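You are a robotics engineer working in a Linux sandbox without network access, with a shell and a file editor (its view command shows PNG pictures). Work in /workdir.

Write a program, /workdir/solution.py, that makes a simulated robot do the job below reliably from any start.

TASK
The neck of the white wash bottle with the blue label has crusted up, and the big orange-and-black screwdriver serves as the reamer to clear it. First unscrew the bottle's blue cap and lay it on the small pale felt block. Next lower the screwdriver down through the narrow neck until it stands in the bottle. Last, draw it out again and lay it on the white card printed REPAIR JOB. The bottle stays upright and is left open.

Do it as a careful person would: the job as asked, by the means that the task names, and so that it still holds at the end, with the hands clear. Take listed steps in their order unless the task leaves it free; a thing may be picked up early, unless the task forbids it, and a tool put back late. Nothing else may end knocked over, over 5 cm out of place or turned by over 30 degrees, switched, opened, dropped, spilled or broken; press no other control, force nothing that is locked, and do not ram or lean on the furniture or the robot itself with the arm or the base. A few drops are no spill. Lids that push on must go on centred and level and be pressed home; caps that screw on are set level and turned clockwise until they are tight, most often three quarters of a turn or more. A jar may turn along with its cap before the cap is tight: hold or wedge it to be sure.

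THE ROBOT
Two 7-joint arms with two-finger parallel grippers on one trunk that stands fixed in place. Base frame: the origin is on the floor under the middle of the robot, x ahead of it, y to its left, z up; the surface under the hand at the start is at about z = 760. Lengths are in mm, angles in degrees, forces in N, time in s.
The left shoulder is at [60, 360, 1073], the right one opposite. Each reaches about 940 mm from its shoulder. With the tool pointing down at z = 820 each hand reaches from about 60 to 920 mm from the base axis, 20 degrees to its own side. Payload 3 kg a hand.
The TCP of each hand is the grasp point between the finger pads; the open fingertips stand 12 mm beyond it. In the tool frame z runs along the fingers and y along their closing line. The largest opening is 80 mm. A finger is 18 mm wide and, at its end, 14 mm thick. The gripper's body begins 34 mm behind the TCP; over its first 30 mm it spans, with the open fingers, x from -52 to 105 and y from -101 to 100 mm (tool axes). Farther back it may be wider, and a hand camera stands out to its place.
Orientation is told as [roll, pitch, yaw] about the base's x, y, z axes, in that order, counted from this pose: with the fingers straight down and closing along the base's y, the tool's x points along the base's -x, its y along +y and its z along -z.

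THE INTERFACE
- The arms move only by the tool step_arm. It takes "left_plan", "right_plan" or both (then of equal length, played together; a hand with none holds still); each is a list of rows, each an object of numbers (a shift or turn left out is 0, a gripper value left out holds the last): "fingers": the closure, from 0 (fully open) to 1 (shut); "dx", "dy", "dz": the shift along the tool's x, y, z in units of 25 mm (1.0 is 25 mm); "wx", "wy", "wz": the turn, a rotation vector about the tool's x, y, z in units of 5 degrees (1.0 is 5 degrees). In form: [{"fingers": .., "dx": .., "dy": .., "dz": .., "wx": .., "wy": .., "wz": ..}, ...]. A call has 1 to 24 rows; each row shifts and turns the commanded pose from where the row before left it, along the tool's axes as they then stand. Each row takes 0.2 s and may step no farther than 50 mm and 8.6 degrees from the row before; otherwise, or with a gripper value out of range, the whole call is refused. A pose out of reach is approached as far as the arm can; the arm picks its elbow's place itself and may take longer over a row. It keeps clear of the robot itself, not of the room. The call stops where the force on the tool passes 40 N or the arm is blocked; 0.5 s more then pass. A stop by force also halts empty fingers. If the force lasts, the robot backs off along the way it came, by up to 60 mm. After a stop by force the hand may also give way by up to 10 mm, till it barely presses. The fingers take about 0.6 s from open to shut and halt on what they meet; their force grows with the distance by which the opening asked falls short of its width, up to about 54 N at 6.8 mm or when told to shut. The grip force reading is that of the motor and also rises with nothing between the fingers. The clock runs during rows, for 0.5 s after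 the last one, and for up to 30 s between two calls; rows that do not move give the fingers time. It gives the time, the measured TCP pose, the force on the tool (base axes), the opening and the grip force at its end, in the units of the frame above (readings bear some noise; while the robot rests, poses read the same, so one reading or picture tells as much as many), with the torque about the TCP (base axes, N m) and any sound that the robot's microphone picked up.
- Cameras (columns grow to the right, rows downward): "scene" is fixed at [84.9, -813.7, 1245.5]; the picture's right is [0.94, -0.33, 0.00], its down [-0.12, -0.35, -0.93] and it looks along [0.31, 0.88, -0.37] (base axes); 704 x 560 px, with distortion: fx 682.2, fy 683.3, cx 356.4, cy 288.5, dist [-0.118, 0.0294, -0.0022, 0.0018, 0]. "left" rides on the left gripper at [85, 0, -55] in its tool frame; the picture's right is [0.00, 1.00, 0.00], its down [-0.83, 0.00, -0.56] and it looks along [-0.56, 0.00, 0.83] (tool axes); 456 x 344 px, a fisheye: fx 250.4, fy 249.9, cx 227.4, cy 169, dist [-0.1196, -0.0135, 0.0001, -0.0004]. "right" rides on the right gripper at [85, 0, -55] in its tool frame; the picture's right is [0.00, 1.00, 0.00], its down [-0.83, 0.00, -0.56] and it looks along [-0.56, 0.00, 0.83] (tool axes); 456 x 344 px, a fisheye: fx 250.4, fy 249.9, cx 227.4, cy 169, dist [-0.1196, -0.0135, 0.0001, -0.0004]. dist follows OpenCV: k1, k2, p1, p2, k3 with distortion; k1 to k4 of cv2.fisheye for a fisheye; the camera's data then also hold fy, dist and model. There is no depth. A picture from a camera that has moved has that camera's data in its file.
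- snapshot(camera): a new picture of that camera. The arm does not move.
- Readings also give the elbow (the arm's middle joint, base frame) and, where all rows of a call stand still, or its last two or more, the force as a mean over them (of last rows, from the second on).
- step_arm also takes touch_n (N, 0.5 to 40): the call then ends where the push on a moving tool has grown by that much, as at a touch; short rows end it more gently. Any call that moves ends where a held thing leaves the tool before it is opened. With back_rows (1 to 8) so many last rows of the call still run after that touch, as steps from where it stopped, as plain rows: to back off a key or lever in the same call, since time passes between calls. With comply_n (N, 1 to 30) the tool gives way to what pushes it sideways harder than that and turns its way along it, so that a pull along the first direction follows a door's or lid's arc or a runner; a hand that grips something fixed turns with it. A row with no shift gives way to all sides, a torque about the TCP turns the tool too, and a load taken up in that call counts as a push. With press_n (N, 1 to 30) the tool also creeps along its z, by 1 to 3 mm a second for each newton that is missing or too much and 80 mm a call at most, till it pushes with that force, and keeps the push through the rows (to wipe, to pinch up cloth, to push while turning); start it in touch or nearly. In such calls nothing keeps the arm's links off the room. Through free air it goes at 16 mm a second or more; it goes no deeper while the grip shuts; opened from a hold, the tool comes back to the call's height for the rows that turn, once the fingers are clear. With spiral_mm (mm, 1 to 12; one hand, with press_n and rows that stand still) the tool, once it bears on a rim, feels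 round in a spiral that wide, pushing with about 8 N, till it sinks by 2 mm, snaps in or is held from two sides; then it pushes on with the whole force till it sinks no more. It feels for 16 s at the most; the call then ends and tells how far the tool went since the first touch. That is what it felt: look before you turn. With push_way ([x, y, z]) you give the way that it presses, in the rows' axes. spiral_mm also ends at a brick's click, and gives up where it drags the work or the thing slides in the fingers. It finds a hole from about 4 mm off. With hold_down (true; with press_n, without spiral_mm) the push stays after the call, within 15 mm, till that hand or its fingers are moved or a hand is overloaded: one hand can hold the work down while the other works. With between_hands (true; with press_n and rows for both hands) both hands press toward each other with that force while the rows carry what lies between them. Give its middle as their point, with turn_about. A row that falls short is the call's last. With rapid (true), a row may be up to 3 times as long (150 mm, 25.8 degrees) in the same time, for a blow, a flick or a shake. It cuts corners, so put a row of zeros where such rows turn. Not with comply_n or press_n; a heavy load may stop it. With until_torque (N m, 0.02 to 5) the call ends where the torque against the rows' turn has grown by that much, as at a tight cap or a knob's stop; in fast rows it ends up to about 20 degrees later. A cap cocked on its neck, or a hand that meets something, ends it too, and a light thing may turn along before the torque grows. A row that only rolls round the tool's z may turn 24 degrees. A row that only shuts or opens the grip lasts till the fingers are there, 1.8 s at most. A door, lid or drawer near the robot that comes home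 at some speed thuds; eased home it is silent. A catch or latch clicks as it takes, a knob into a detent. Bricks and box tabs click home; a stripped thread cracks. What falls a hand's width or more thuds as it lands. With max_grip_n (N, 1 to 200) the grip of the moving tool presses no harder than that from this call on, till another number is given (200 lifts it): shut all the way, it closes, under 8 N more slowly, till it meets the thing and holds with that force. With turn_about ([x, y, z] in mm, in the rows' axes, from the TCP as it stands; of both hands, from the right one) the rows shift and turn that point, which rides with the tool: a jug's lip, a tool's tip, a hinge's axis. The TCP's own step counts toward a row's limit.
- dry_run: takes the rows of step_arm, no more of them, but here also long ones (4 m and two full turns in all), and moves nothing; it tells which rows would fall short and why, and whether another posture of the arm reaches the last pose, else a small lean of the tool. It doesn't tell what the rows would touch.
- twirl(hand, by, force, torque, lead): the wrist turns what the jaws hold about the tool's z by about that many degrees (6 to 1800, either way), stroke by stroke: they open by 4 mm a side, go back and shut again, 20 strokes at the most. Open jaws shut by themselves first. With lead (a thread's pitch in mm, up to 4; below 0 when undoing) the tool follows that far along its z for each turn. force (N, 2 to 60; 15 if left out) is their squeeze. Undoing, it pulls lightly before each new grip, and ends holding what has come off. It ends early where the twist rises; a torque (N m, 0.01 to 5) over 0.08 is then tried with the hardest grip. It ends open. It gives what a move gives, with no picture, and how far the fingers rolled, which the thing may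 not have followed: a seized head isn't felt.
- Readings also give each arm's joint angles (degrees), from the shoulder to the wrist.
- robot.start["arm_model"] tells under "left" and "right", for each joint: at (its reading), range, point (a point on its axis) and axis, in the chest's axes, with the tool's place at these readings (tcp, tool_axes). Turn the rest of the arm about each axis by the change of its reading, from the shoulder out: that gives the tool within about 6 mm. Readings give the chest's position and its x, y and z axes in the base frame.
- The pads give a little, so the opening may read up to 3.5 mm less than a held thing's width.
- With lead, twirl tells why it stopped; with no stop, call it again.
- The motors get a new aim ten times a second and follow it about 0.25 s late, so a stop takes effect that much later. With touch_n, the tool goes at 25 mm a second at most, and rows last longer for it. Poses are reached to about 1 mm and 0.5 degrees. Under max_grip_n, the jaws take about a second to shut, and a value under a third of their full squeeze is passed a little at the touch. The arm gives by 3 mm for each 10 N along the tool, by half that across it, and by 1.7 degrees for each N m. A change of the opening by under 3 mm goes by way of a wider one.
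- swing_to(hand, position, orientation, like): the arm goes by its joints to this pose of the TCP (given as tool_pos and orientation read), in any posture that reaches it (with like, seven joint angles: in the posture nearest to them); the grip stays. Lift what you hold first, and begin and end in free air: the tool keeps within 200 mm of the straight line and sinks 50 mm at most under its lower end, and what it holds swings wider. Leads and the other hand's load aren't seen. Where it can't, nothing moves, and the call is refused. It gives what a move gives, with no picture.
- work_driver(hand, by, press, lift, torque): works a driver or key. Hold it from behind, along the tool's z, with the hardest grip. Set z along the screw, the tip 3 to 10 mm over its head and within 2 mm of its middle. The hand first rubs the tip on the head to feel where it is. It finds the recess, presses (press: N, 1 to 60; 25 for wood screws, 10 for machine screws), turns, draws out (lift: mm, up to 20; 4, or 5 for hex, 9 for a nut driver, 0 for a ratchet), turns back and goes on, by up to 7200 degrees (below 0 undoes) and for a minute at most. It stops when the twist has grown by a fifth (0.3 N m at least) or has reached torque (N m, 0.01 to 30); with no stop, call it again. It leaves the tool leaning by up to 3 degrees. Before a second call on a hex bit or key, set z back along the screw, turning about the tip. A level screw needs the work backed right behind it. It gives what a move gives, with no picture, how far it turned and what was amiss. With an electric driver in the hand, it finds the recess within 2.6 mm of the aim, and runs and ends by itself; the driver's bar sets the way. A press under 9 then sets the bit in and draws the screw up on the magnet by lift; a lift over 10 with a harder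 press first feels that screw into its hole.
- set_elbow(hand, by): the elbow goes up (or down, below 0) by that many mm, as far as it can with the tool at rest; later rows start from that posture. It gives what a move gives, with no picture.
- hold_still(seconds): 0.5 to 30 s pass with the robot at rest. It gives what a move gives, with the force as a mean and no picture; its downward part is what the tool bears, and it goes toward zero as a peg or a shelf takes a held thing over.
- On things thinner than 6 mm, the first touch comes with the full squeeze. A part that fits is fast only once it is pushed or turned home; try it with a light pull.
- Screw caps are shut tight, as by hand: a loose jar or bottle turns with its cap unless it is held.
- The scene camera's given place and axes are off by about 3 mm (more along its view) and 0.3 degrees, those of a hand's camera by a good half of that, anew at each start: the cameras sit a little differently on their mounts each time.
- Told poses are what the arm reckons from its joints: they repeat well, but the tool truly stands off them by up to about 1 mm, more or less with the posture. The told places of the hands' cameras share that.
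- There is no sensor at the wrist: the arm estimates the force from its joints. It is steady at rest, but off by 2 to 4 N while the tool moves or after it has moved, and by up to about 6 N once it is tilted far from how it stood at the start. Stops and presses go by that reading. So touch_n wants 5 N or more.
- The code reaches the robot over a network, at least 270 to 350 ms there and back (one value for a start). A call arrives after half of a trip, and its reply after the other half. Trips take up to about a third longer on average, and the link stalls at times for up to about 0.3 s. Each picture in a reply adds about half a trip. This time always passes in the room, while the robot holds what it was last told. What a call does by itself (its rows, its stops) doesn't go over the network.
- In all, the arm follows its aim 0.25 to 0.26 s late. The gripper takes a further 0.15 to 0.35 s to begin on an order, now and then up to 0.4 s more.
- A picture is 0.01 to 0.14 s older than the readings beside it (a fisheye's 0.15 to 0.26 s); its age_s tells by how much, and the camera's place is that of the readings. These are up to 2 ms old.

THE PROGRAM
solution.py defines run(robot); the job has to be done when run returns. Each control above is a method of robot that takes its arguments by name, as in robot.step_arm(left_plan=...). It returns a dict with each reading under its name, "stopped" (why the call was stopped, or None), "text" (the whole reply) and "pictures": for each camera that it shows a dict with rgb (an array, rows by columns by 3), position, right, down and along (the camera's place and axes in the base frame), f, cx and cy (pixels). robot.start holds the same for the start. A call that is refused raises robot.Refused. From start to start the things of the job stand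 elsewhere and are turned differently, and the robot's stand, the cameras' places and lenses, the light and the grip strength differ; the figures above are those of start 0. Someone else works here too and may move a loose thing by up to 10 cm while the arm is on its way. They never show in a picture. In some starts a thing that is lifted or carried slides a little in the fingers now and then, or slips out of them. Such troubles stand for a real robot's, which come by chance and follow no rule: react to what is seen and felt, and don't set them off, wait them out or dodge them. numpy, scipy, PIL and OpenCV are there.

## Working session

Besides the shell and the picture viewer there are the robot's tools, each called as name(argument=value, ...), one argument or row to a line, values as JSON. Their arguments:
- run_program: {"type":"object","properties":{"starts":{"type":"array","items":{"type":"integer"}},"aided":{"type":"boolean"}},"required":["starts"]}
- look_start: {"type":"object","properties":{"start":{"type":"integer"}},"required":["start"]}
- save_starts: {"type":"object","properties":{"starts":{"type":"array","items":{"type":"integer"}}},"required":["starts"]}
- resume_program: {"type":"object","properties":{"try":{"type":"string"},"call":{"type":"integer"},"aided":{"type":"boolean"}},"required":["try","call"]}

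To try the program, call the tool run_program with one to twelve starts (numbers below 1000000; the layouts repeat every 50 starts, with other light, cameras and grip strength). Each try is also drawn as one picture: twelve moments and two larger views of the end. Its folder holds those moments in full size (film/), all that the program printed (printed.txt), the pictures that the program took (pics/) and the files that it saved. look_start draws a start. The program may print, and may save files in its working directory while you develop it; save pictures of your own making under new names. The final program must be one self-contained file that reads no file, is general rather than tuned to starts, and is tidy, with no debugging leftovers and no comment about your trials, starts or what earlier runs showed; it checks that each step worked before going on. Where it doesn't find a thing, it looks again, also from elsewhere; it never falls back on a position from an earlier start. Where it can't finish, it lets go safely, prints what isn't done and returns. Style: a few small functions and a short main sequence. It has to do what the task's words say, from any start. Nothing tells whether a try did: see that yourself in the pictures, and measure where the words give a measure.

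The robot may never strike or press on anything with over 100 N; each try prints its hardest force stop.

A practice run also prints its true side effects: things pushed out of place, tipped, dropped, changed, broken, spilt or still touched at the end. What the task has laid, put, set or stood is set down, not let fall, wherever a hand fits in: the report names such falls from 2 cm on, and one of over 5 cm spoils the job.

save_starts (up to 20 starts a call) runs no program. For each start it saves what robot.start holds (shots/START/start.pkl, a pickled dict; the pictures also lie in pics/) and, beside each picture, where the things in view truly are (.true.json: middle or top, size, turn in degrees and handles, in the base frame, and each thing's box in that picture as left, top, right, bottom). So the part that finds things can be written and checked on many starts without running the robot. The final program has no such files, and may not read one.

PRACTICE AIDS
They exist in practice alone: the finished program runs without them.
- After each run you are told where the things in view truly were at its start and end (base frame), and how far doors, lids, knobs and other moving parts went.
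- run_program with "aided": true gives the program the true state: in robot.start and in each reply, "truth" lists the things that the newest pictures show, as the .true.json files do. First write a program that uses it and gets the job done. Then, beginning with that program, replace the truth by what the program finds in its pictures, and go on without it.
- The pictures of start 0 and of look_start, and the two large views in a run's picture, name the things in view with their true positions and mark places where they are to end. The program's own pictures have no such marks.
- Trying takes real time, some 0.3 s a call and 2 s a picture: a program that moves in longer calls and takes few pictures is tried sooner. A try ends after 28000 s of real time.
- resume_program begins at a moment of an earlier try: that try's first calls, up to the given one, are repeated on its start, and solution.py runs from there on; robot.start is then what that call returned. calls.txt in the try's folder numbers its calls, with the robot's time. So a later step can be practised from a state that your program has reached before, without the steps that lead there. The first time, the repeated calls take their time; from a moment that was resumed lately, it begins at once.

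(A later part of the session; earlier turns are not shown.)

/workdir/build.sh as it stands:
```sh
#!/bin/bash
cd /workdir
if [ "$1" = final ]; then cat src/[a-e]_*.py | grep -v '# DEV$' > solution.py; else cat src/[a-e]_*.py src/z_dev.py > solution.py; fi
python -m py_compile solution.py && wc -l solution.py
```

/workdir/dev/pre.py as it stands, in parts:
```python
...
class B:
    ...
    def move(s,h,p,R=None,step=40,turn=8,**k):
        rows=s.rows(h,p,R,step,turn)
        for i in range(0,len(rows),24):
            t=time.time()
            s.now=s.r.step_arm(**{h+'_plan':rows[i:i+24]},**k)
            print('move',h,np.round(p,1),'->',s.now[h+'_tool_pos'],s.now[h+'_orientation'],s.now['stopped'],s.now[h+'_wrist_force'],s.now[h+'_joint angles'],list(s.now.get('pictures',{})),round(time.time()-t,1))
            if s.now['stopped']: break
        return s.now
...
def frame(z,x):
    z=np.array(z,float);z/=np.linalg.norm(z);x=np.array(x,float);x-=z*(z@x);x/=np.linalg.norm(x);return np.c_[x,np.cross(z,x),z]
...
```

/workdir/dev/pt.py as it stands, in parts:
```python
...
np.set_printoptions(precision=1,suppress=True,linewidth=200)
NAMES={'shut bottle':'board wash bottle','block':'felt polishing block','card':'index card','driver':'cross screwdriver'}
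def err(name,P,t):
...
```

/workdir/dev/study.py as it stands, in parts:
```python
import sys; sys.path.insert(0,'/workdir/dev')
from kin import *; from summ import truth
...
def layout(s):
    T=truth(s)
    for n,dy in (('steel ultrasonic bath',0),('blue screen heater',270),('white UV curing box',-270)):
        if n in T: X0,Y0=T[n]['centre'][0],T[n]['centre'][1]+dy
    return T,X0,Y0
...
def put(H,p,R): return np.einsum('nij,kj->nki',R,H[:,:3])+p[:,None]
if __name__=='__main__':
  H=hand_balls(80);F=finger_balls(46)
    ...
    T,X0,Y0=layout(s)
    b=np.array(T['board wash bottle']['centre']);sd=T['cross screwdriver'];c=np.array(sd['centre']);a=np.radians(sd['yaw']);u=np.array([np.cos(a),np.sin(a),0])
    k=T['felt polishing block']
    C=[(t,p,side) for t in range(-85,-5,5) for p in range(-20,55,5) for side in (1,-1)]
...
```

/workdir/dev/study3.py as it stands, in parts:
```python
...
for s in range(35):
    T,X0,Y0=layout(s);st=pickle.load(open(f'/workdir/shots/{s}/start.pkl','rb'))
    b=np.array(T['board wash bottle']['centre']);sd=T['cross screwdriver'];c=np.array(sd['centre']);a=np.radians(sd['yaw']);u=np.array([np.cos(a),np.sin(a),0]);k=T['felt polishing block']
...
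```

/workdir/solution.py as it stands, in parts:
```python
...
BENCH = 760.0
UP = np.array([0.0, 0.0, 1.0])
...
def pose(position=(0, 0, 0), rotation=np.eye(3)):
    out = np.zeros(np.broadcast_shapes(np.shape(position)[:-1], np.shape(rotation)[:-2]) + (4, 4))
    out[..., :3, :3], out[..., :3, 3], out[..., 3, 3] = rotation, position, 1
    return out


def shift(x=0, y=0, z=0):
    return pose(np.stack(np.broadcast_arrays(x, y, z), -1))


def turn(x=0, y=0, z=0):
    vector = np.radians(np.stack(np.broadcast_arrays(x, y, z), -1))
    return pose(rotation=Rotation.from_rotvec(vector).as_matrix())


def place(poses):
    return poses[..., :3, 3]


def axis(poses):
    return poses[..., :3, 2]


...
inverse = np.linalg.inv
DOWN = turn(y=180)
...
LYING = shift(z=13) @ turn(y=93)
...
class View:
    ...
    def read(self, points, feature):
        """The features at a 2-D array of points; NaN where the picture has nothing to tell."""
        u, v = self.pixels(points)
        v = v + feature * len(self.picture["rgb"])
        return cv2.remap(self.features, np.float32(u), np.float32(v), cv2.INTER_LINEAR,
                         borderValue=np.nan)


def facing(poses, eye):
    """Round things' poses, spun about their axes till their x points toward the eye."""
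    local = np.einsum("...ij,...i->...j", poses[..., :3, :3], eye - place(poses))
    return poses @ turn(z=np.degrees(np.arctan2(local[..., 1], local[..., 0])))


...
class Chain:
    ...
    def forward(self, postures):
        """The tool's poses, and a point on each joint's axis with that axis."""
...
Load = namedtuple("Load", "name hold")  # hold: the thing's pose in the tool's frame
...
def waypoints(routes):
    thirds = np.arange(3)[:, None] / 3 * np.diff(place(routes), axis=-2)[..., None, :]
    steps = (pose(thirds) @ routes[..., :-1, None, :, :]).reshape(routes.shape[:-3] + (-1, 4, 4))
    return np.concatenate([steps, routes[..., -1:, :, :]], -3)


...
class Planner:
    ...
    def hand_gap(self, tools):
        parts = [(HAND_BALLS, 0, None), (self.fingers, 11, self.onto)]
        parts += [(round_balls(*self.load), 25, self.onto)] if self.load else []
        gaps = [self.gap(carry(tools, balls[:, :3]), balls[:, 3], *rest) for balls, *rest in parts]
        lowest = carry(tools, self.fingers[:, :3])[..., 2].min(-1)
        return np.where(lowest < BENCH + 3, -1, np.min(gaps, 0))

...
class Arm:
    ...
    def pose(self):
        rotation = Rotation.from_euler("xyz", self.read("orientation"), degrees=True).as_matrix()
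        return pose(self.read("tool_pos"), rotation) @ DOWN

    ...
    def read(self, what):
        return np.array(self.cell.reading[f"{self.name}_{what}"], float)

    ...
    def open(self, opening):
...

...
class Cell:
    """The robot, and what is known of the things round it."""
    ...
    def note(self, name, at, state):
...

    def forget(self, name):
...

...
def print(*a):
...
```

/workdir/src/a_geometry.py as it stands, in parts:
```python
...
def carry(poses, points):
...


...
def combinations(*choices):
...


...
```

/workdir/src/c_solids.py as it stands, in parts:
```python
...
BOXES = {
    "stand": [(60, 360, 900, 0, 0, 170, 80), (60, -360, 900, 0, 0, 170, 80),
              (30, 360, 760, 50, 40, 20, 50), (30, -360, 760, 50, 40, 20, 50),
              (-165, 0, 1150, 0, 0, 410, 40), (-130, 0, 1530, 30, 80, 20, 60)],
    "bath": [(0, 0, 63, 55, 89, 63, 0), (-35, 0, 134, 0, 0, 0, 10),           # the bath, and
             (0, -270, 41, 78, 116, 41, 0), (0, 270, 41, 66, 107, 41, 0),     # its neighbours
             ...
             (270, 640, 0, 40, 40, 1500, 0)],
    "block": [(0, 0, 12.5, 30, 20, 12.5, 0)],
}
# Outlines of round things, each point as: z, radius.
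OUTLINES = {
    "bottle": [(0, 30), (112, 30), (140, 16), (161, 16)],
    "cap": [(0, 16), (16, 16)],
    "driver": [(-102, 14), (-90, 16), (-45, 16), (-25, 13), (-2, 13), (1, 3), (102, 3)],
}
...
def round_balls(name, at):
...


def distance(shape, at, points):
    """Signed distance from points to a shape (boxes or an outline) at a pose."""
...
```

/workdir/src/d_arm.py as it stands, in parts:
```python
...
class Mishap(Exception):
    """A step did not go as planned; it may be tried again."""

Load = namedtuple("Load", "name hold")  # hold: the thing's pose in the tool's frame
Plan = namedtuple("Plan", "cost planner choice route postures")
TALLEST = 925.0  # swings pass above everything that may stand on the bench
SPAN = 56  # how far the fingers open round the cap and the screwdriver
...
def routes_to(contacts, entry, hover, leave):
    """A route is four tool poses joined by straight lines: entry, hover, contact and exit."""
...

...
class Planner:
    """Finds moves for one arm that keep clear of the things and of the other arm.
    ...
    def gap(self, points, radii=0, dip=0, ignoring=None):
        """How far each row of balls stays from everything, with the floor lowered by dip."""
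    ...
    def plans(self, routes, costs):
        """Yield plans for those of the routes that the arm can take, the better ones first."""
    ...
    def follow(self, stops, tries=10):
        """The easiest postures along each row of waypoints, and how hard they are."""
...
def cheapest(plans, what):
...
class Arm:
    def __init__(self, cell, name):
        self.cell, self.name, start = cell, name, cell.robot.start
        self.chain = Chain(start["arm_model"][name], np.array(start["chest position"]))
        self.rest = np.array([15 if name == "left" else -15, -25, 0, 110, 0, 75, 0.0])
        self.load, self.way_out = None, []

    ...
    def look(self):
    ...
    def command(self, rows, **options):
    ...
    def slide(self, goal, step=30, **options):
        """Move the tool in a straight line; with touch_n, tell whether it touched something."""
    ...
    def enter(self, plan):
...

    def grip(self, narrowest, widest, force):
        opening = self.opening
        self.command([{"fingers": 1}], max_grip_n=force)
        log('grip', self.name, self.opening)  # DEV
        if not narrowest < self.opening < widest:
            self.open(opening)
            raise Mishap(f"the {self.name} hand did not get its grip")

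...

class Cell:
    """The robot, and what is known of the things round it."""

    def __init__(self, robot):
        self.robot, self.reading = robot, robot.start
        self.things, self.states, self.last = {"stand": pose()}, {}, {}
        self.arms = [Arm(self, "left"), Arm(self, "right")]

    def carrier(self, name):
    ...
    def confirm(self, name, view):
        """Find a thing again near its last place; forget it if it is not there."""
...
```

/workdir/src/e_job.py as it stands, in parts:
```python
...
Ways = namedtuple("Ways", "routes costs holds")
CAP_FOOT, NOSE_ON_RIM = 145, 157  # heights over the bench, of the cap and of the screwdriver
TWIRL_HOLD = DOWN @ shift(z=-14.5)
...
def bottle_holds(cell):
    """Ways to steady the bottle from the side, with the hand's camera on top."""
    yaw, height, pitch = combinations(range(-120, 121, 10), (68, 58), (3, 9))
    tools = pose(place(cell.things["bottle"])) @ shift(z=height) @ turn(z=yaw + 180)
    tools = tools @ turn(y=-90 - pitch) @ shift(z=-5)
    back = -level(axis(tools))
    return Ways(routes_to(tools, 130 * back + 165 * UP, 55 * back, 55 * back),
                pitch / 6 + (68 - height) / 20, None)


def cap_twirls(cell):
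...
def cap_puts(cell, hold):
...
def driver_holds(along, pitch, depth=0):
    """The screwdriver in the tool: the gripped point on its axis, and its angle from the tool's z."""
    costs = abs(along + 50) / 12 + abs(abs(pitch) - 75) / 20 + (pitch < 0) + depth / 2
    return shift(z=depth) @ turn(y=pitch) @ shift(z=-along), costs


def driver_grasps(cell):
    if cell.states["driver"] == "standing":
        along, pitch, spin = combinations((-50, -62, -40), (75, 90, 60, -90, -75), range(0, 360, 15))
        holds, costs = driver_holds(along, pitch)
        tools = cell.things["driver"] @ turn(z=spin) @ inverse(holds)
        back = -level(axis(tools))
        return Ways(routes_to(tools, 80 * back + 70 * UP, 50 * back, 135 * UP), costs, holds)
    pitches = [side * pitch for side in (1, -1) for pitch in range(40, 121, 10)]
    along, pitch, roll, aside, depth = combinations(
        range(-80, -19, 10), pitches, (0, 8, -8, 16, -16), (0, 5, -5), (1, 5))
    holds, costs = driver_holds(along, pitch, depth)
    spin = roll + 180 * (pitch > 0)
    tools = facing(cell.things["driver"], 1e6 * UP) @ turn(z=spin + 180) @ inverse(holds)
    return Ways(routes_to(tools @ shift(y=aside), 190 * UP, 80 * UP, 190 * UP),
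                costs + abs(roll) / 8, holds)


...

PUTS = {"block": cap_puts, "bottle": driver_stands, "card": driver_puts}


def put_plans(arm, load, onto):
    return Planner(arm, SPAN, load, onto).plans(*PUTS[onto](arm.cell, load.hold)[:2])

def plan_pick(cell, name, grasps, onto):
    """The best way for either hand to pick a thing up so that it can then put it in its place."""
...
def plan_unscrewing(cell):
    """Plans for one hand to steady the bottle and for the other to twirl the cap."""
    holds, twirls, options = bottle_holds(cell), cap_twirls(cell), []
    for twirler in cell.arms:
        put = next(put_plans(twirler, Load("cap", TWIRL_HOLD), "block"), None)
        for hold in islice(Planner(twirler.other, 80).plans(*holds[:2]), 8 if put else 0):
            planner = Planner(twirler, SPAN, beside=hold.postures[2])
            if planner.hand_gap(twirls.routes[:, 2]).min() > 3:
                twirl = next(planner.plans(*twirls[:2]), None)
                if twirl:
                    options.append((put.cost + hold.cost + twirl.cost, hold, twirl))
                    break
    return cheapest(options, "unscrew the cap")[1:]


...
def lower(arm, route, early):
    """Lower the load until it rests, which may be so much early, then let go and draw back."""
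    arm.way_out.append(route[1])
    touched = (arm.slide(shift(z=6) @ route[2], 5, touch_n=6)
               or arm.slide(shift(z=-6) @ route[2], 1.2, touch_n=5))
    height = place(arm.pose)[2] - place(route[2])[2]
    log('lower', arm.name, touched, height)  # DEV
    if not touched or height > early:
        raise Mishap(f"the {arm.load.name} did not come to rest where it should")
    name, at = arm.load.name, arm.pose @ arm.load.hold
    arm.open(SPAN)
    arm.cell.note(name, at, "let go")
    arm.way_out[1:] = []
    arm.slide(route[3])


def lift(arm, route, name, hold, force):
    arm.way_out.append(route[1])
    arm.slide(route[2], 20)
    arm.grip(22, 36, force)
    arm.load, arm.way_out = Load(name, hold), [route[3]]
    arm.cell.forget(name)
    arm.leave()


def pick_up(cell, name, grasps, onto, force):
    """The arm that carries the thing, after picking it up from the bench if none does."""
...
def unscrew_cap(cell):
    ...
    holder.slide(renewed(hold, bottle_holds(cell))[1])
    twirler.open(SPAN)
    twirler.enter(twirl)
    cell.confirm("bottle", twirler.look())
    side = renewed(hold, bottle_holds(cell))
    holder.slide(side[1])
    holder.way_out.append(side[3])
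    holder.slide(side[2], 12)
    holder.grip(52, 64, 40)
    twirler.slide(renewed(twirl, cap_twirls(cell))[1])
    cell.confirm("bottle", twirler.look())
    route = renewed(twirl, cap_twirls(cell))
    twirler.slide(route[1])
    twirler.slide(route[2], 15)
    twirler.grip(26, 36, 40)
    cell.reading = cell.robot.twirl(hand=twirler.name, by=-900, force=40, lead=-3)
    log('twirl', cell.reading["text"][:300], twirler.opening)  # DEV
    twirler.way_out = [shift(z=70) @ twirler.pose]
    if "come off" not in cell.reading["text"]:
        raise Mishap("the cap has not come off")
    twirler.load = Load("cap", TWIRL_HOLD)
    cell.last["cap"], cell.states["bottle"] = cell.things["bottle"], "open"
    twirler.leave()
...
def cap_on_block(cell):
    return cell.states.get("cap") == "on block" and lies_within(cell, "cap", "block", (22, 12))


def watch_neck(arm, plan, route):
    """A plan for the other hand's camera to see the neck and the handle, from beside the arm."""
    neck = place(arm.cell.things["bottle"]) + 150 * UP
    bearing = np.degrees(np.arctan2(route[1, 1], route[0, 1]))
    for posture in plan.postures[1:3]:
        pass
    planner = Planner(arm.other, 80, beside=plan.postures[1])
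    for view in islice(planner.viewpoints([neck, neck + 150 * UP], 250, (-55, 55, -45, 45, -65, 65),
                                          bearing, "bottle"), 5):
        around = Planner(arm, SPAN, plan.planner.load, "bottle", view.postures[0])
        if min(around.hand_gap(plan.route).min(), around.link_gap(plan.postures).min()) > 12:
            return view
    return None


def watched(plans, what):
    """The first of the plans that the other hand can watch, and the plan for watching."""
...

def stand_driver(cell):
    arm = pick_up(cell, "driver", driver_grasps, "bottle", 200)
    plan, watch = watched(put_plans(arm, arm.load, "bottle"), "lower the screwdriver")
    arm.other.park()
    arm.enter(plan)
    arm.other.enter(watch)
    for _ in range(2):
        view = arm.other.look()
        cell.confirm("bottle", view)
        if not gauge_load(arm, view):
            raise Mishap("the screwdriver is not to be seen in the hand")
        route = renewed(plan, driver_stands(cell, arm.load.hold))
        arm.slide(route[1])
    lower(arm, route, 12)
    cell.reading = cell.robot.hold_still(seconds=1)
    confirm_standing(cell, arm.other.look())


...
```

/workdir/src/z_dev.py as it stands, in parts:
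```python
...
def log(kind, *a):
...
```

```bash
cd /workdir; python - <<'E'
s=open('src/e_job.py').read()
s=s.replace('''    spin = roll + 180 * (pitch > 0)
    tools = facing(cell.things["driver"], 1e6 * UP) @ turn(z=spin + 180) @ inverse(holds)''','''    spin = roll + 180 * (pitch < 0)
    tools = facing(cell.things["driver"], 1e6 * UP) @ turn(z=spin) @ inverse(holds)''')
s=s.replace('''    for posture in plan.postures[1:3]:
        pass
''','')
open('src/e_job.py','w').write(s)
E
./build.sh; cat > dev/plt.py <<'E'
import os; os.environ['OPENBLAS_NUM_THREADS']='1'; os.environ['OMP_NUM_THREADS']='1'
import sys,pickle,time; sys.path.insert(0,'/workdir/dev'); sys.path.insert(0,'/workdir')
from study import layout
import solution as S
from solution import *
import builtins; print=builtins.print
S.log=lambda *a:None
f=S._f
class Rb: pass
def make(s):
    r=Rb(); r.start=pickle.load(open(f'/workdir/shots/{s}/start.pkl','rb')); c=Cell(r); c.reading=dict(r.start)
    for a in c.arms: c.reading[a.name+'_joint angles']=a.rest
    T,X0,Y0=layout(s); at=lambda n:shift(*T[n]['centre'][:2],BENCH)@turn(z=T[n]['yaw'])
    c.note('bath',shift(X0,Y0,BENCH),'shut');c.note('bottle',pose(place(at('board wash bottle'))),'shut');c.note('block',at('felt polishing block'),'lying')
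    c.note('card',at('index card'),'lying');c.note('driver',at('cross screwdriver')@LYING,'lying')
    return c
def d(p): return f"{f(p.planner.arm)} c{p.cost:.1f} g{p.planner.hand_gap(waypoints(p.route)).min():.0f}"
def dh(h): return f"(t{-(place(h)@axis(h)):.0f} p{np.degrees(np.arctan2(h[0,2],h[2,2])):.0f})"
def whole(c):
    o=''
    try:
        h,t=plan_unscrewing(c); o+=f'hold {d(h)} az{np.degrees(np.arctan2(h.route[2,1,2],h.route[2,0,2])):.0f} tw {d(t)} '
        p=next(put_plans(t.planner.arm,Load('cap',TWIRL_HOLD),'block')); o+=f'put {d(p)} lean{np.degrees(np.arccos(-p.route[2,2,2].clip(-1,1))):.0f} '
    except Mishap as e: o+=f'!!{e} '
    c.note('cap',c.things['block']@shift(z=25),'on block')
    try:
        p=plan_pick(c,'driver',driver_grasps,'bottle'); hold=driver_grasps(c).holds[p.choice]; o+=f'| pick {d(p)}{dh(hold)} r{np.degrees(np.arcsin(p.route[2,2,1])):.0f} '
        arm=p.planner.arm
    except Mishap as e: o+=f'!!{e} '; arm=c.arms[0]; hold=turn(y=75)@shift(z=50)
    try:
        c.forget('driver'); p,w=watched(put_plans(arm,Load('driver',hold),'bottle'),'ins'); o+=f'ins {d(p)} w {d(w)} '
        c.reading[arm.name+'_joint angles']=p.postures[3]
        c.note('driver',pose(place(c.things['bottle'])+NOSE_ON_RIM*UP)@DOWN,'standing')
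        p=plan_pick(c,'driver',driver_grasps,'card'); hold=driver_grasps(c).holds[p.choice]; o+=f'| draw {d(p)}{dh(hold)} '
        p,w=watched([p],'draw'); o+=f'w {d(w)} '
        p=next(put_plans(p.planner.arm,Load('driver',hold),'card')); o+=f'card {d(p)}'
    except Mishap as e: o+=f'!!{e} '
    return o
if __name__=='__main__':
  for s in map(int,sys.argv[1:]):
    t0=time.time(); o=whole(make(s)); print(s,o,round(time.time()-t0),flush=True)
E
python - <<'E'
import sys; sys.path.insert(0,'/workdir/dev')
from plt import *
c=make(0)
for a in c.arms: print(f(a.chain.forward([a.rest])[0][0]),f(axis(a.chain.forward([a.rest])[0][0])*100))
E
python dev/plt.py $(seq 0 2 34) > /tmp/o1 2>&1 & python dev/plt.py $(seq 1 2 34) > /tmp/o2 2>&1; wait; cat /tmp/o1 /tmp/o2 | sort -n
```

```text
1102 solution.py
[514.0 238.3 1345.4 | 21 159 -4] [33 -9 -94]
[514.0 -481.8 1345.4 | 21 159 -4] [33 -9 -94]
0 !!there is no way to unscrew the cap | pick L c4.3 g9(t-50 p90) r0 ins L c2.3 g14 w R c6.5 g20 | draw L c1.5 g12(t-50 p75) w R c6.5 g68 card L c4.5 g13 5
1 !!there is no way to unscrew the cap | pick L c8.3 g7(t-81 p60) r0 ins L c1.6 g53 w R c6.5 g93 | draw L c1.2 g12(t-50 p75) w R c6.5 g68 card L c1.9 g14 5
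2 !!there is no way to unscrew the cap | pick L c9.0 g7(t-81 p40) r0 ins L c1.5 g80 w R c6.3 g94 | draw R c2.3 g12(t-50 p75) w L c6.0 g126 card R c1.8 g15 5
3 !!there is no way to unscrew the cap | pick L c5.6 g7(t-50 p70) r0 ins L c1.8 g48 w R c6.6 g83 | draw L c1.2 g12(t-50 p75) w R c6.3 g68 card L c2.0 g15 6
4 !!there is no way to unscrew the cap | pick L c9.1 g6(t-20 p90) r0 ins L c2.1 g14 w R c6.3 g47 | draw L c1.2 g12(t-50 p75) w R c6.3 g68 card L c4.1 g13 5
5 !!there is no way to unscrew the cap | pick L c4.4 g11(t-60 p80) r-0 ins L c1.8 g42 w R c6.2 g66 | draw R c2.3 g12(t-50 p75) w L c6.4 g126 card R c1.7 g15 6
6 !!there is no way to unscrew the cap | pick L c4.9 g7(t-50 p70) r0 ins L c2.0 g48 w R c6.5 g12 | draw R c2.4 g12(t-50 p75) w L c6.8 g126 card R c1.5 g15 4
7 !!there is no way to unscrew the cap | pick L c7.3 g6(t-70 p80) r0 ins L c1.9 g43 w R c6.1 g73 | draw L c1.1 g12(t-50 p75) w R c6.1 g68 card L c4.1 g13 5
8 !!there is no way to unscrew the cap | pick R c3.3 g12(t-50 p70) r-0 ins R c1.9 g41 w L c6.5 g12 | draw L c2.2 g12(t-50 p75) w R c6.1 g126 card L c5.1 g15 5
9 !!there is no way to unscrew the cap | pick L c5.0 g7(t-50 p70) r0 ins L c1.8 g48 w R c6.8 g83 | draw L c1.2 g12(t-50 p75) w R c6.7 g126 card L c1.7 g15 5
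10 !!there is no way to unscrew the cap | pick L c3.0 g12(t-50 p90) r0 ins L c2.2 g16 w R c6.5 g20 | draw L c2.4 g12(t-50 p90) w R c6.5 g75 card L c2.9 g10 6
11 !!there is no way to unscrew the cap | pick L c4.8 g7(t-50 p80) r0 ins L c1.9 g21 w R c6.4 g79 | draw R c2.2 g12(t-50 p75) w L c6.2 g126 card R c2.9 g10 5
12 !!there is no way to unscrew the cap | pick L c4.8 g7(t-50 p80) r0 ins L c2.0 g28 w R c6.5 g16 | draw R c2.2 g12(t-50 p75) w L c6.2 g126 card R c2.0 g12 5
13 !!there is no way to unscrew the cap | pick L c4.4 g12(t-30 p80) r0 ins L c2.3 g27 w R c7.5 g55 | draw R c3.0 g12(t-40 p75) w L c6.4 g126 card R c3.0 g15 4
14 !!there is no way to unscrew the cap | pick L c4.8 g7(t-50 p70) r0 ins L c1.8 g48 w R c6.4 g83 | draw L c1.2 g12(t-50 p75) w R c6.2 g68 card L c4.2 g13 5
15 !!there is no way to unscrew the cap | pick L c4.9 g7(t-50 p80) r0 ins L c1.9 g37 w R c6.5 g16 | draw R c2.3 g12(t-50 p75) w L c6.3 g126 card R c1.5 g14 5
16 !!there is no way to unscrew the cap !!there is no way to pick up the driver ins L c1.8 g27 w R c6.7 g13 | draw L c1.1 g12(t-50 p75) w R c6.2 g68 card L c1.9 g15 5
17 !!there is no way to unscrew the cap | pick L c5.7 g8(t-30 p80) r0 ins L c2.0 g26 w R c6.9 g34 | draw L c1.2 g12(t-50 p75) w R c6.0 g68 card L c3.0 g15 5
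18 !!there is no way to unscrew the cap | pick R c8.9 g4(t-40 p90) r-0 ins R c2.4 g14 w L c6.4 g25 | draw L c2.1 g12(t-50 p75) w R c6.7 g126 card L c1.3 g15 5
19 !!there is no way to unscrew the cap | pick R c5.8 g7(t-50 p80) r-0 ins R c2.0 g26 w L c6.4 g16 | draw R c1.3 g12(t-50 p75) w L c6.3 g68 card R c2.2 g15 5
20 !!there is no way to unscrew the cap | pick R c4.6 g10(t-50 p80) r-0 ins R c2.0 g24 w L c6.2 g16 | draw R c1.2 g12(t-50 p75) w L c6.1 g68 card R c4.1 g11 5
21 !!there is no way to unscrew the cap | pick L c5.8 g7(t-60 p80) r0 ins L c1.9 g41 w R c6.3 g66 | draw L c1.2 g12(t-50 p75) w R c6.3 g68 card L c5.1 g15 6
22 !!there is no way to unscrew the cap | pick L c4.9 g7(t-50 p70) r0 ins L c1.9 g18 w R c6.6 g12 | draw R c3.1 g12(t-50 p90) w L c6.2 g126 card R c2.7 g16 5
23 !!there is no way to unscrew the cap | pick L c3.4 g12(t-50 p80) r-0 ins L c1.9 g37 w R c6.5 g79 | draw L c1.2 g12(t-50 p75) w R c6.3 g68 card L c5.1 g15 5
24 !!there is no way to unscrew the cap | pick L c2.7 g12(t-50 p70) r-0 ins L c1.9 g18 w R c6.4 g83 | draw R c3.1 g12(t-50 p90) w L c6.1 g126 card R c3.4 g16 5
25 !!there is no way to unscrew the cap | pick L c4.4 g10(t-50 p-80) r0 ins L c1.4 g37 w R c6.5 g16 | draw L c2.2 g12(t-50 p75) w R c6.2 g68 card L c2.3 g15 5
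26 !!there is no way to unscrew the cap !!there is no way to pick up the driver ins L c2.0 g25 w R c6.4 g13 | draw R c2.2 g12(t-50 p75) w L c6.3 g126 card R c1.5 g15 4
27 !!there is no way to unscrew the cap | pick L c2.5 g12(t-50 p80) r0 ins L c2.2 g34 w R c6.5 g16 | draw L c1.4 g12(t-50 p75) w R c6.5 g126 card L c4.4 g13 5
28 !!there is no way to unscrew the cap !!there is no way to pick up the driver ins L c1.8 g40 w R c6.7 g13 | draw L c1.1 g12(t-50 p75) w R c6.0 g68 card L c4.0 g13 6
29 !!there is no way to unscrew the cap | pick L c4.8 g7(t-50 p80) r0 ins L c1.9 g37 w R c6.4 g79 | draw L c1.2 g12(t-50 p75) w R c6.0 g68 card L c2.3 g15 6
30 !!there is no way to unscrew the cap | pick L c6.8 g8(t-30 p90) r0 ins L c2.1 g14 w R c6.5 g70 | draw R c2.3 g12(t-50 p75) w L c6.3 g126 card R c2.4 g15 5
31 !!there is no way to unscrew the cap | pick R c13.8 g3(t-40 p-90) r-8 ins R c1.9 g30 w L c6.3 g74 | draw R c2.4 g12(t-50 p75) w L c6.3 g36 card R c2.0 g14 5
32 !!there is no way to unscrew the cap | pick L c10.3 g6(t-20 p-90) r0 ins L c1.5 g19 w R c6.7 g39 | draw L c2.1 g12(t-50 p75) w R c6.4 g68 card L c1.7 g12 5
33 !!there is no way to unscrew the cap | pick L c4.8 g7(t-50 p80) r0 ins L c1.9 g37 w R c6.4 g79 | draw L c1.2 g12(t-50 p75) w R c6.0 g68 card L c4.2 g15 5
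34 !!there is no way to unscrew the cap | pick L c2.4 g12(t-50 p80) r0 ins L c1.9 g37 w R c6.4 g79 | draw L c1.1 g12(t-50 p75) w R c6.1 g68 card L c4.3 g13 5
```

```bash
cd /workdir; sed -i 's/self.rest = np.array(\[15 if name == "left" else -15, -25, 0, 110, 0, 75, 0.0\])/self.rest = np.array([-15, -25, 0, 115, 0, 85, 0.0])/' src/d_arm.py; ./build.sh; python - <<'E'
import sys; sys.path.insert(0,'/workdir/dev')
from plt import *
c=make(13)
for a in c.arms: print(f(a.chain.forward([a.rest])[0][0]),f(axis(a.chain.forward([a.rest])[0][0])*100), np.round(a.chain.axes,2).tolist())
L,R=c.arms;H=bottle_holds(c);P=Planner(R,80)
print(np.round(P.hand_gap(H.routes[:,2]))[::4]);print(np.round(P.hand_gap(waypoints(H.routes[48:52]))))
h=next(P.plans(*H[:2]),None);print(h and (h.cost,h.postures.round()))
T=cap_twirls(c)
if h: print(Planner(L,SPAN,beside=h.postures[2]).hand_gap(T.routes[:,2]).round())
print(next(put_plans(L,Load('cap',TWIRL_HOLD),'block'),None), next(put_plans(R,Load('cap',TWIRL_HOLD),'block'),None) is not None)
W=cap_puts(c,TWIRL_HOLD);print(Planner(R,SPAN,Load('cap',TWIRL_HOLD),'block').hand_gap(W.routes[::15,2]).round())
for s in (16,26,28,31,18):
    c=make(s);D=inverse(c.things['bath'])@c.things['driver'];print(s,'driver',place(D).round(),axis(D).round(2),'bottle',place(inverse(c.things['bath'])@c.things['bottle']).round(),'block',place(inverse(c.things['bath'])@c.things['block']).round())
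E
```

```text
1102 solution.py
[476.1 471.7 1278.1 | -23 174 1] [8 2 -100] [[0.0, 0.0, -1.0], [0.22, 0.97, 0.0], [-0.27, 0.06, -0.96], [0.32, 0.95, -0.03], [-0.87, 0.31, 0.39], [0.33, 0.94, 0.0], [0.0, -0.0, 1.0]]
[476.2 -471.4 1278.1 | 23 174 -1] [8 -2 -100] [[0.0, 0.0, 1.0], [-0.05, 1.0, 0.0], [-0.35, -0.02, 0.94], [-0.03, 1.0, 0.01], [0.94, 0.03, -0.33], [-0.04, 1.0, -0.0], [0.0, -0.0, -1.0]]
[-64. -56. -39. -18.  -3.   8.   8.   8.   8.   8.   8.   8.   8.   8.
   8.   8.   8.   8.   0. -14. -23. -33. -33. -53. -56.]
[[120.  91.  56.  19.  19.  12.   8.  12.  19.  19.]
 [120.  92.  57.  25.  20.  12.   6.  12.  20.  25.]
 [120.  91.  54.   9.   9.   9.   8.   9.   9.   9.]
 [120.  90.  55.  15.  15.  12.   6.  12.  15.  15.]]
(np.float64(4.495956405617638), array([[ 26.,  32.,  58., 125., -77., 125., -24.],
       [ 28.,  51.,  42., 123., -89., 120., -12.],
       [ 22.,  48.,  40., 127., -94., 115., -13.],
       [ 28.,  51.,  43., 123., -89., 120., -12.]]))
[ -5.  -5.  -5.  -6.  -6. -10. -11.  -5.  -5.  -5.  -5.  -5.  -5.  -5.
  -5.  -6.  -6.  -5.  -5.  -5.  -5.  -5.  -5.  -5.]
Plan(cost=np.float64(9.098367594377804), planner=<solution.Planner object at 0x7f919cd77ed0>, choice=np.int64(150), route=array([[[ 5.44639035e-01, -8.38670568e-01,  6.66990451e-17,
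          3.26000000e+02],
        [-8.38670568e-01, -5.44639035e-01, -1.02707523e-16,
          2.61000000e+02],
        [ 1.22464680e-16,  0.00000000e+00, -1.00000000e+00,
          9.69500000e+02],
        [ 0.00000000e+00,  0.00000000e+00,  0.00000000e+00,
          1.00000000e+00]],

       [[ 5.44639035e-01, -8.38670568e-01,  6.66990451e-17,
          3.26000000e+02],
        [-8.38670568e-01, -5.44639035e-01, -1.02707523e-16,
          2.61000000e+02],
        [ 1.22464680e-16,  0.00000000e+00, -1.00000000e+00,
          8.74500000e+02],
        [ 0.00000000e+00,  0.00000000e+00,  0.00000000e+00,
          1.00000000e+00]],

       [[ 5.44639035e-01, -8.38670568e-01,  6.66990451e-17,
          3.26000000e+02],
        [-8.38670568e-01, -5.44639035e-01, -1.02707523e-16,
          2.61000000e+02],
        [ 1.22464680e-16,  0.00000000e+00, -1.00000000e+00,
          7.99500000e+02],
        [ 0.00000000e+00,  0.00000000e+00,  0.00000000e+00,
          1.00000000e+00]],

       [[ 5.44639035e-01, -8.38670568e-01,  6.66990451e-17,
          3.26000000e+02],
        [-8.38670568e-01, -5.44639035e-01, -1.02707523e-16,
          2.61000000e+02],
        [ 1.22464680e-16,  0.00000000e+00, -1.00000000e+00,
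          8.89500000e+02],
        [ 0.00000000e+00,  0.00000000e+00,  0.00000000e+00,
          1.00000000e+00]]]), postures=array([[  75.13457976,  -71.31480204,  -60.18709742,  167.28731323,
         -57.19308844,   77.94076708, -173.12381644],
       [  79.48460482,  -61.25327801,  -80.9428757 ,  170.09637217,
         -75.82997235,   63.25223578, -168.47772215],
       [  92.8547515 ,  -55.81748097, -102.43681823,  166.55274246,
         -93.02527807,   53.99351706, -160.44552116],
       [  76.95750534,  -60.0291363 ,  -75.9222677 ,  170.40410164,
         -70.90008677,   62.77553152, -170.51720666]])) True
[38. 38. 38. 38. 35. 30. 27. 26. 26. 26. 28. 32. 38. 38. 38. 38. 35. 30.
 27. 26. 26. 26. 28. 32.]
16 driver [-160.   80.   13.] [ 0.    1.   -0.05] bottle [-221.   26.    0.] block [-241.  263.    0.]
26 driver [-137.   67.   13.] [ 0.1   0.99 -0.05] bottle [-137. -158.    0.] block [-285.   86.    0.]
28 driver [-208.   53.   13.] [ 0.94  0.34 -0.05] bottle [-235.  -53.    0.] block [-286.  325.    0.]
31 driver [-156.   -7.   13.] [-0.21  0.98 -0.05] bottle [-265.   24.    0.] block [-290.  -89.    0.]
18 driver [-149.   20.   13.] [ 0.21 -0.98 -0.05] bottle [-258.   95.    0.] block [-262.  206.    0.]
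```

```bash
cd /workdir; python - <<'E'
s=open('src/c_solids.py').read()
s=s.replace('''    "block": [(0, 0, 12.5, 30, 20, 12.5, 0)],
''','''    "block": [(0, 0, 12.5, 30, 20, 12.5, 0)],
    "card": [(0, 0, 0, 64, 38, 2, 0)],
''')
open('src/c_solids.py','w').write(s)

s=open('src/d_arm.py').read()
s=s.replace('''Load = namedtuple("Load", "name hold")  # hold: the thing's pose in the tool's frame
''','''class Load(namedtuple("Load", "name hold")):
    """A thing between the fingers; hold is its pose in the tool's frame."""

    @property
    def width(self):
        return 2 * np.interp(inverse(self.hold)[2, 3], *np.array(OUTLINES[self.name]).T)


''')
a=s.index('    def grip(self');b=s.index('class Cell:')
s=s[:a]+'''    def holds(self, width):
        return 0.8 * width - 3.6 < self.opening < width + 7

    def grip(self, width, force):
        opening = self.opening
        self.command([{"fingers": 1}], max_grip_n=force)
        log('grip', self.name, self.opening)  # DEV
        if not self.holds(width):
            self.open(opening)
            raise Mishap(f"the {self.name} hand did not get its grip")

    def check_load(self):
        if self.load and not self.holds(self.load.width):
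            name, self.load = self.load.name, None
            raise Mishap(f"the {name} slipped out of the {self.name} hand")


'''+s[b:]
open('src/d_arm.py','w').write(s)

s=open('src/e_job.py').read()
s=s.replace("(68, 58), (3, 9))","(62, 54, 70), (2, 6))").replace("shift(z=-5)\n    back","shift(z=-6)\n    back").replace("pitch / 6 + (68 - height) / 20","pitch / 3 + abs(height - 60) / 10")
s=s.replace('''            planner = Planner(twirler, SPAN, beside=hold.postures[2])
            if planner.hand_gap(twirls.routes[:, 2]).min() > 3:
                twirl = next(planner.plans(*twirls[:2]), None)
''','''            if Planner(twirler, 40, beside=hold.postures[2]).hand_gap(twirls.routes[:, 2]).min() > 3:
                twirl = next(Planner(twirler, SPAN, beside=hold.postures[2]).plans(*twirls[:2]), None)
''')
s=s.replace('''    costs = abs(along + 50) / 12 + abs(abs(pitch) - 75) / 20 + (pitch < 0) + depth / 2
''','''    costs = np.where(along < 0, abs(along + 50) / 12, 6 + along / 30)
    costs += abs(abs(pitch) - 75) / 20 + (pitch < 0) + depth / 3
''')
s=s.replace("range(-80, -19, 10), pitches, (0, 8, -8, 16, -16), (0, 5, -5), (1, 5))","(*range(-80, -19, 10), 15, 35, 55, 75), pitches, (0, 7, -7), (0, 5, -5), (1, 5))")
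s=s.replace('''PUTS = {"block": cap_puts, "bottle": driver_stands, "card": driver_puts}


def put_plans(arm, load, onto):
''','''def driver_shifts(cell, hold):
    """Ways to lay the screwdriver on a free part of the bench, where its handle can be gripped."""
    x, y, yaw, roll = combinations(range(-120, 121, 30), range(-200, 201, 40),
                                   range(-90, 91, 30), (180 * (hold[0, 2] < 0),))
    last = cell.last["driver"]
    heading = np.degrees(np.arctan2(last[1, 2], last[0, 2]))
    drivers = shift(last[0, 3] + x, last[1, 3] + y, BENCH) @ turn(z=heading + yaw) @ LYING
    drivers = drivers @ turn(z=180)
    balls = round_balls("driver", pose())
    points = carry(drivers, balls[:, :3])
    planner = Planner(cell.arms[0], SPAN, Load("driver", hold))
    gaps = np.min([planner.gap(points, balls[:, 3], 100),
                   distance(BOXES["card"], cell.things["card"], points).min(1) - 16,
                   points[:, :11, 0].min(1) - (cell.things["bath"][0, 3] - 300),
                   Planner(cell.arms[0], SPAN, Load("driver", driver_holds(-50, 80)[0])).hand_gap(
                       drivers @ inverse(driver_holds(-50, 80)[0]))], 0)
    return Ways(routes_to(drivers @ turn(z=roll) @ inverse(hold), 190 * UP, 50 * UP, 100 * UP),
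                np.where(gaps > 11, np.hypot(x, y) / 60 + abs(yaw) / 60, np.inf), None)


PUTS = {"block": cap_puts, "bottle": driver_stands, "card": driver_puts, "bench": driver_shifts}


def put_plans(arm, load, onto):
    onto = "bench" if onto == "bottle" and load.width < 20 else onto
''')
s=s.replace("    costs = np.where(along < 0, abs(along + 50) / 12, 6 + along / 30)\n    costs += abs","    costs = np.where(along < 0, abs(along + 50) / 12, 6 + along / 30)\n    costs = costs + abs")
s=s.replace('''    arm.grip(22, 36, force)
    arm.load, arm.way_out = Load(name, hold), [route[3]]
''','''    arm.grip(Load(name, hold).width, force)
    arm.load, arm.way_out = Load(name, hold), [route[3]]
''').replace("holder.grip(52, 64, 40)","holder.grip(60, 40)").replace("twirler.grip(26, 36, 40)","twirler.grip(32, 40)")
s=s.replace('''def stand_driver(cell):
    arm = pick_up(cell, "driver", driver_grasps, "bottle", 200)
''','''def take_by_handle(cell):
    """Pick the screwdriver up; if its handle is hemmed in, first move it by its shaft."""
    arm = pick_up(cell, "driver", driver_grasps, "bottle", 200)
    if arm.load.width < 20:
        plan = cheapest([next(put_plans(arm, arm.load, "bench"), None)], "free the handle")
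        arm.enter(plan)
        arm.slide(plan.route[1])
        lower(arm, plan.route, 15)
        cell.confirm("driver", arm.look())
        arm = pick_up(cell, "driver", driver_grasps, "bottle", 200)
    if arm.load.width < 20:
        raise Mishap("the screwdriver's handle is still hemmed in")
    return arm


def stand_driver(cell):
    arm = take_by_handle(cell)
''')
open('src/e_job.py','w').write(s)
E
./build.sh; python dev/plt.py $(seq 0 2 34) > /tmp/o1 2>&1 & python dev/plt.py $(seq 1 2 34) > /tmp/o2 2>&1; wait; cat /tmp/o1 /tmp/o2 | sort -n | sed 's/ins .*| draw/…/' | cut -c1-150
```

```text
1149 solution.py
0 hold R c6.1 g9 az-10 tw L c2.1 g13 put L c1.5 g24 lean0 | pick L c4.5 g9(t-50 p90) r0 … L c1.6 g12(t-50 p75) w R c6.5 g68 card L c4.8 g13 6
1 hold R c4.6 g9 az-20 tw L c2.3 g13 put L c1.8 g26 lean0 | pick L c8.3 g7(t-81 p60) r0 … L c1.4 g12(t-50 p75) w R c6.6 g122 card L c2.2 g14 6
2 hold R c4.8 g9 az-0 tw L c2.9 g13 put L c8.1 g40 lean7 | pick L c9.1 g7(t-81 p40) r0 … R c2.3 g12(t-50 p75) w L c6.0 g126 card R c1.8 g15 6
3 hold R c4.8 g9 az-0 tw L c1.9 g13 put L c10.1 g41 lean14 | pick L c5.6 g7(t-50 p70) r0 … L c1.1 g12(t-50 p75) w R c6.3 g68 card L c2.2 g15 8
4 hold L c4.3 g9 az-90 tw R c1.3 g13 put R c1.5 g15 lean0 | pick L c9.1 g6(t-20 p90) r0 … L c1.2 g12(t-50 p75) w R c6.3 g68 card L c4.2 g13 5
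5 hold R c4.7 g9 az-20 tw L c2.2 g13 put L c10.7 g40 lean7 | pick L c4.2 g11(t-60 p80) r-0 … R c2.3 g12(t-50 p75) w L c6.3 g126 card R c1.6 g15 8
6 hold R c4.9 g9 az-10 tw L c1.7 g13 put L c1.2 g38 lean0 | pick L c4.8 g7(t-50 p70) r0 … R c2.4 g12(t-50 p75) w L c7.0 g126 card R c1.5 g15 5
7 hold R c4.5 g9 az-20 tw L c2.7 g13 put L c1.4 g21 lean0 | pick L c7.3 g6(t-70 p80) r0 … L c1.2 g12(t-50 p75) w R c6.2 g68 card L c4.3 g13 6
8 hold R c4.5 g9 az-40 tw L c2.4 g13 put L c8.2 g38 lean0 | pick R c3.0 g12(t-50 p80) r-0 … L c2.2 g12(t-50 p75) w R c6.1 g126 card L c5.4 g15 6
9 hold R c4.9 g9 az10 tw L c1.1 g13 put L c3.9 g32 lean0 | pick L c5.0 g7(t-50 p70) r0 … L c1.1 g12(t-50 p75) w R c6.5 g68 card L c1.8 g15 6
10 hold L c4.8 g9 az-0 tw R c3.4 g13 put R c2.0 g38 lean0 | pick L c3.2 g12(t-50 p90) r0 … L c2.4 g12(t-50 p90) w R c6.5 g75 card L c3.0 g10 7
11 hold L c4.6 g9 az10 tw R c6.5 g6 put R c2.2 g38 lean0 | pick L c5.0 g7(t-50 p80) r0 … R c3.1 g12(t-50 p90) w L c6.1 g126 card R c1.8 g16 6
12 hold L c4.7 g9 az10 tw R c3.7 g13 put R c1.9 g24 lean0 | pick L c4.9 g7(t-50 p70) r0 … R c2.2 g12(t-50 p75) w L c6.2 g126 card R c2.0 g12 5
13 hold L c4.7 g9 az10 tw R c3.6 g13 put R c1.8 g26 lean0 | pick R c4.5 g12(t-30 p80) r0 … R c2.2 g12(t-50 p90) w L c6.5 g102 card R c4.2 g16 6
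14 hold R c4.5 g9 az-30 tw L c4.2 g11 put L c1.9 g35 lean0 | pick L c4.7 g7(t-50 p70) r0 … L c1.3 g12(t-50 p75) w R c6.1 g68 card L c4.4 g13 6
15 hold R c4.6 g9 az-20 tw L c2.2 g13 put L c3.5 g38 lean0 | pick L c4.8 g7(t-50 p80) r0 … R c2.3 g12(t-50 p75) w L c6.3 g126 card R c1.5 g14 6
16 !!there is no way to unscrew the cap | pick R c15.7 g9(t35 p-90) r-0 … L c2.2 g12(t-50 p75) w R c6.6 g126 card L c2.2 g15 8
17 hold R c4.4 g9 az-30 tw L c4.8 g13 put L c2.4 g10 lean0 | pick L c5.8 g8(t-30 p80) r0 … L c1.3 g12(t-50 p75) w R c6.0 g68 card L c3.3 g15 6
18 hold R c4.8 g9 az100 tw L c2.4 g13 put L c10.1 g18 lean7 | pick R c8.5 g8(t-30 p90) r-7 … L c2.2 g12(t-50 p75) w R c6.6 g126 card L c1.6 g15 6
19 hold L c4.7 g9 az10 tw R c3.5 g13 put R c1.7 g38 lean0 | pick R c5.5 g7(t-50 p80) r-0 … R c1.3 g12(t-50 p75) w L c6.2 g68 card R c2.4 g15 6
20 hold R c10.3 g9 az20 tw L c1.6 g13 put L c1.8 g18 lean0 | pick R c4.0 g10(t-50 p80) r-0 … R c1.3 g12(t-50 p75) w L c6.0 g68 card R c3.9 g11 6
21 hold R c4.5 g9 az-30 tw L c2.3 g13 put L c1.4 g21 lean0 | pick L c5.7 g7(t-60 p80) r0 … L c1.2 g12(t-50 p75) w R c6.1 g68 card L c5.2 g15 6
22 hold R c4.4 g9 az-30 tw L c2.6 g13 put L c1.5 g38 lean0 | pick L c5.0 g7(t-50 p70) r0 … R c3.1 g12(t-50 p90) w L c6.2 g126 card R c2.7 g16 6
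23 hold R c4.9 g9 az-0 tw L c1.4 g13 put L c3.2 g25 lean0 | pick R c3.5 g12(t-50 p80) r-0 … R c2.1 g12(t-50 p90) w L c6.1 g75 card R c4.2 g12 6
24 hold L c4.6 g9 az10 tw R c4.3 g12 put R c2.3 g25 lean0 | pick L c2.7 g12(t-50 p70) r-0 … R c3.1 g12(t-50 p90) w L c6.2 g126 card R c3.5 g16 5
25 hold L c4.7 g9 az-100 tw R c1.3 g13 put R c1.9 g38 lean0 | pick L c4.3 g10(t-50 p-80) r0 … L c2.3 g12(t-50 p75) w R c6.2 g68 card L c2.4 g15 5
26 hold R c4.4 g9 az-40 tw L c2.4 g13 put L c2.9 g38 lean0 | pick L c13.3 g9(t74 p80) r0 … R c2.2 g12(t-50 p75) w L c6.3 g126 card R c1.6 g15 5
27 hold L c5.0 g9 az-20 tw R c2.8 g13 put R c1.6 g21 lean0 | pick L c2.5 g12(t-50 p80) r0 … L c1.5 g12(t-50 p75) w R c6.5 g126 card L c4.7 g13 5
28 hold L c5.5 g9 az10 tw R c4.0 g13 put R c6.1 g18 lean7 !!there is no way to pick up the driver … L c1.2 g12(t-50 p75) w R c6.0 g68 card L c4.2 g13 
29 hold L c5.0 g9 az-0 tw R c3.3 g13 put R c2.2 g15 lean0 | pick L c4.9 g7(t-50 p80) r0 … L c1.3 g12(t-50 p75) w R c6.0 g68 card L c2.6 g15 6
30 hold L c4.8 g9 az10 tw R c3.8 g13 put R c2.0 g30 lean0 | pick L c6.8 g8(t-30 p90) r0 … R c2.3 g12(t-50 p75) w L c6.2 g126 card R c2.5 g15 6
31 hold L c5.1 g8 az-110 tw R c1.5 g13 put R c1.8 g34 lean0 | pick R c11.9 g7(t-20 p-90) r-7 … R c2.4 g12(t-50 p75) w L c6.2 g36 card R c2.0 g14 5
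32 hold L c4.2 g9 az-110 tw R c1.4 g13 put R c6.5 g41 lean14 | pick L c10.4 g8(t-30 p-90) r7 … L c2.2 g12(t-50 p75) w R c6.2 g68 card L c2.0 g12 5
33 hold R c4.3 g9 az100 tw L c1.3 g13 put L c1.7 g38 lean0 | pick L c4.8 g7(t-50 p80) r0 … L c1.3 g12(t-50 p75) w R c6.0 g68 card L c4.4 g15 5
34 hold R c4.5 g9 az-30 tw L c3.8 g13 put L c3.2 g23 lean0 | pick L c2.5 g12(t-50 p80) r0 … L c1.3 g12(t-50 p75) w R c6.1 g68 card L c4.5 g13 6
```

```bash
cd /workdir; python - <<'E'
import sys; sys.path.insert(0,'/workdir/dev')
from plt import *
c=make(16);H=bottle_holds(c);T=cap_twirls(c)
for a in c.arms:
    p=next(put_plans(a,Load('cap',TWIRL_HOLD),'block'),None);print(a.name,'put',p and p.cost)
    for h in islice(Planner(a.other,80).plans(*H[:2]),4):
        P=Planner(a,SPAN,beside=h.postures[2]);t=next(P.plans(*T[:2]),None)
        print('  hold',d(h),f(axis(h.route[2])*100),f(h.postures[2]),'sweep',Planner(a,40,beside=h.postures[2]).hand_gap(T.routes[:,2]).min().round(),t and t.cost)
L=c.arms[0];P=Planner(L,80);st=waypoints(H.routes[::6]);q,s=P.follow(st,40)
for k in range(len(st)): print(-120+10*k,P.hand_gap(st[k]).min().round(),s[k].round(1),f(q[k,6]),end=' ; ')
print()
c=make(28);c.note('cap',c.things['block']@shift(z=25),'on block');W=driver_grasps(c)
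for a in c.arms:
    pl=list(islice(Planner(a,SPAN).plans(W.routes,W.costs),6));print([(d(p),dh(W.holds[p.choice])) for p in pl])
    if pl:
        V=driver_shifts(c,W.holds[pl[0].choice]);print(np.isfinite(V.costs).sum())
E
```

```text
left put 14.3586766844769
  hold R c5.1 g9 [98 17 -3] [64 38 19 134 -112 95 -13] sweep 5.0 1.67697077762534
  hold R c5.3 g9 [98 -17 -3] [53 49 33 121 -100 110 -18] sweep 5.0 2.8724904835001626
  hold R c5.3 g9 [94 34 -3] [94 35 -12 137 -114 79 -4] sweep 5.0 1.4587214018417638
  hold R c5.7 g9 [94 34 -3] [59 35 20 140 -125 94 -12] sweep 2.0 1.5053717772716393
right put 2.2320014108261566
  hold L c4.3 g9 [17 98 -3] [40 51 29 110 -46 119 0] sweep -53.0 None
  hold L c4.3 g9 [77 64 -3] [49 41 28 133 -71 108 -3] sweep 5.0 None
  hold L c4.4 g9 [87 50 -3] [42 42 36 139 -82 111 -1] sweep -11.0 None
  hold L c4.6 g9 [34 94 -3] [35 52 36 115 -55 121 2] sweep -64.0 None
-120 -33.0 inf [-5 34 17 143 67 81 7] ; -110 -9.0 3.1 [-5 33 15 148 77 80 2] ; -100 7.0 2.8 [2 31 9 152 89 84 -3] ; -90 -7.0 9.4 [-20 34 27 157 95 74 -8] ; -80 -7.0 inf [-4 30 14 161 110 85 -13] ; -70 -12.0 inf [22 -85 156 174 164 63 45] ; -60 -46.0 inf [76 -99 164 149 164 -27 119] ; -50 -106.0 inf [64 -99 164 148 164 -17 119] ; -40 -87.0 inf [50 -99 164 146 164 -12 119] ; -30 -26.0 inf [-164 99 164 174 164 6 -6] ; -20 3.0 inf [-146 67 4 174 67 26 -67] ; -10 9.0 inf [5 -99 147 165 34 3 -67] ; 0 9.0 5.8 [33 40 40 157 -112 114 -1] ; 10 9.0 3.1 [67 31 14 151 -92 95 1] ; 20 9.0 3.0 [54 36 25 145 -86 102 -1] ; 30 9.0 2.5 [43 41 34 139 -81 110 -1] ; 40 9.0 2.5 [47 42 30 133 -72 109 -2] ; 50 9.0 2.7 [56 40 19 128 -61 105 -6] ; 60 9.0 2.7 [49 44 24 122 -56 111 -4] ; 70 9.0 2.7 [30 55 41 114 -57 125 4] ; 80 9.0 2.4 [44 49 25 110 -44 117 -2] ; 90 9.0 2.7 [47 50 18 106 -35 117 -3] ; 100 9.0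 3.0 [66 49 -6 103 -19 113 -13] ; 110 -2.0 4.1 [82 56 -28 100 -3 114 -24] ; 120 -45.0 inf [21 60 35 95 -23 125 17] ; 
[('L c8.8 g9', '(t-20 p-110)'), ('L c9.0 g9', '(t-20 p-110)'), ('L c9.1 g9', '(t-20 p-110)'), ('L c9.4 g14', '(t-18 p-120)'), ('L c9.4 g10', '(t-18 p110)'), ('L c9.5 g11', '(t-18 p-110)')]
46
[('R c9.5 g9', '(t-20 p-110)'), ('R c9.5 g14', '(t-18 p-120)'), ('R c9.6 g9', '(t-20 p-110)'), ('R c9.6 g9', '(t-20 p-110)'), ('R c10.0 g10', '(t-18 p110)'), ('R c10.0 g10', '(t-18 p110)')]
46
```

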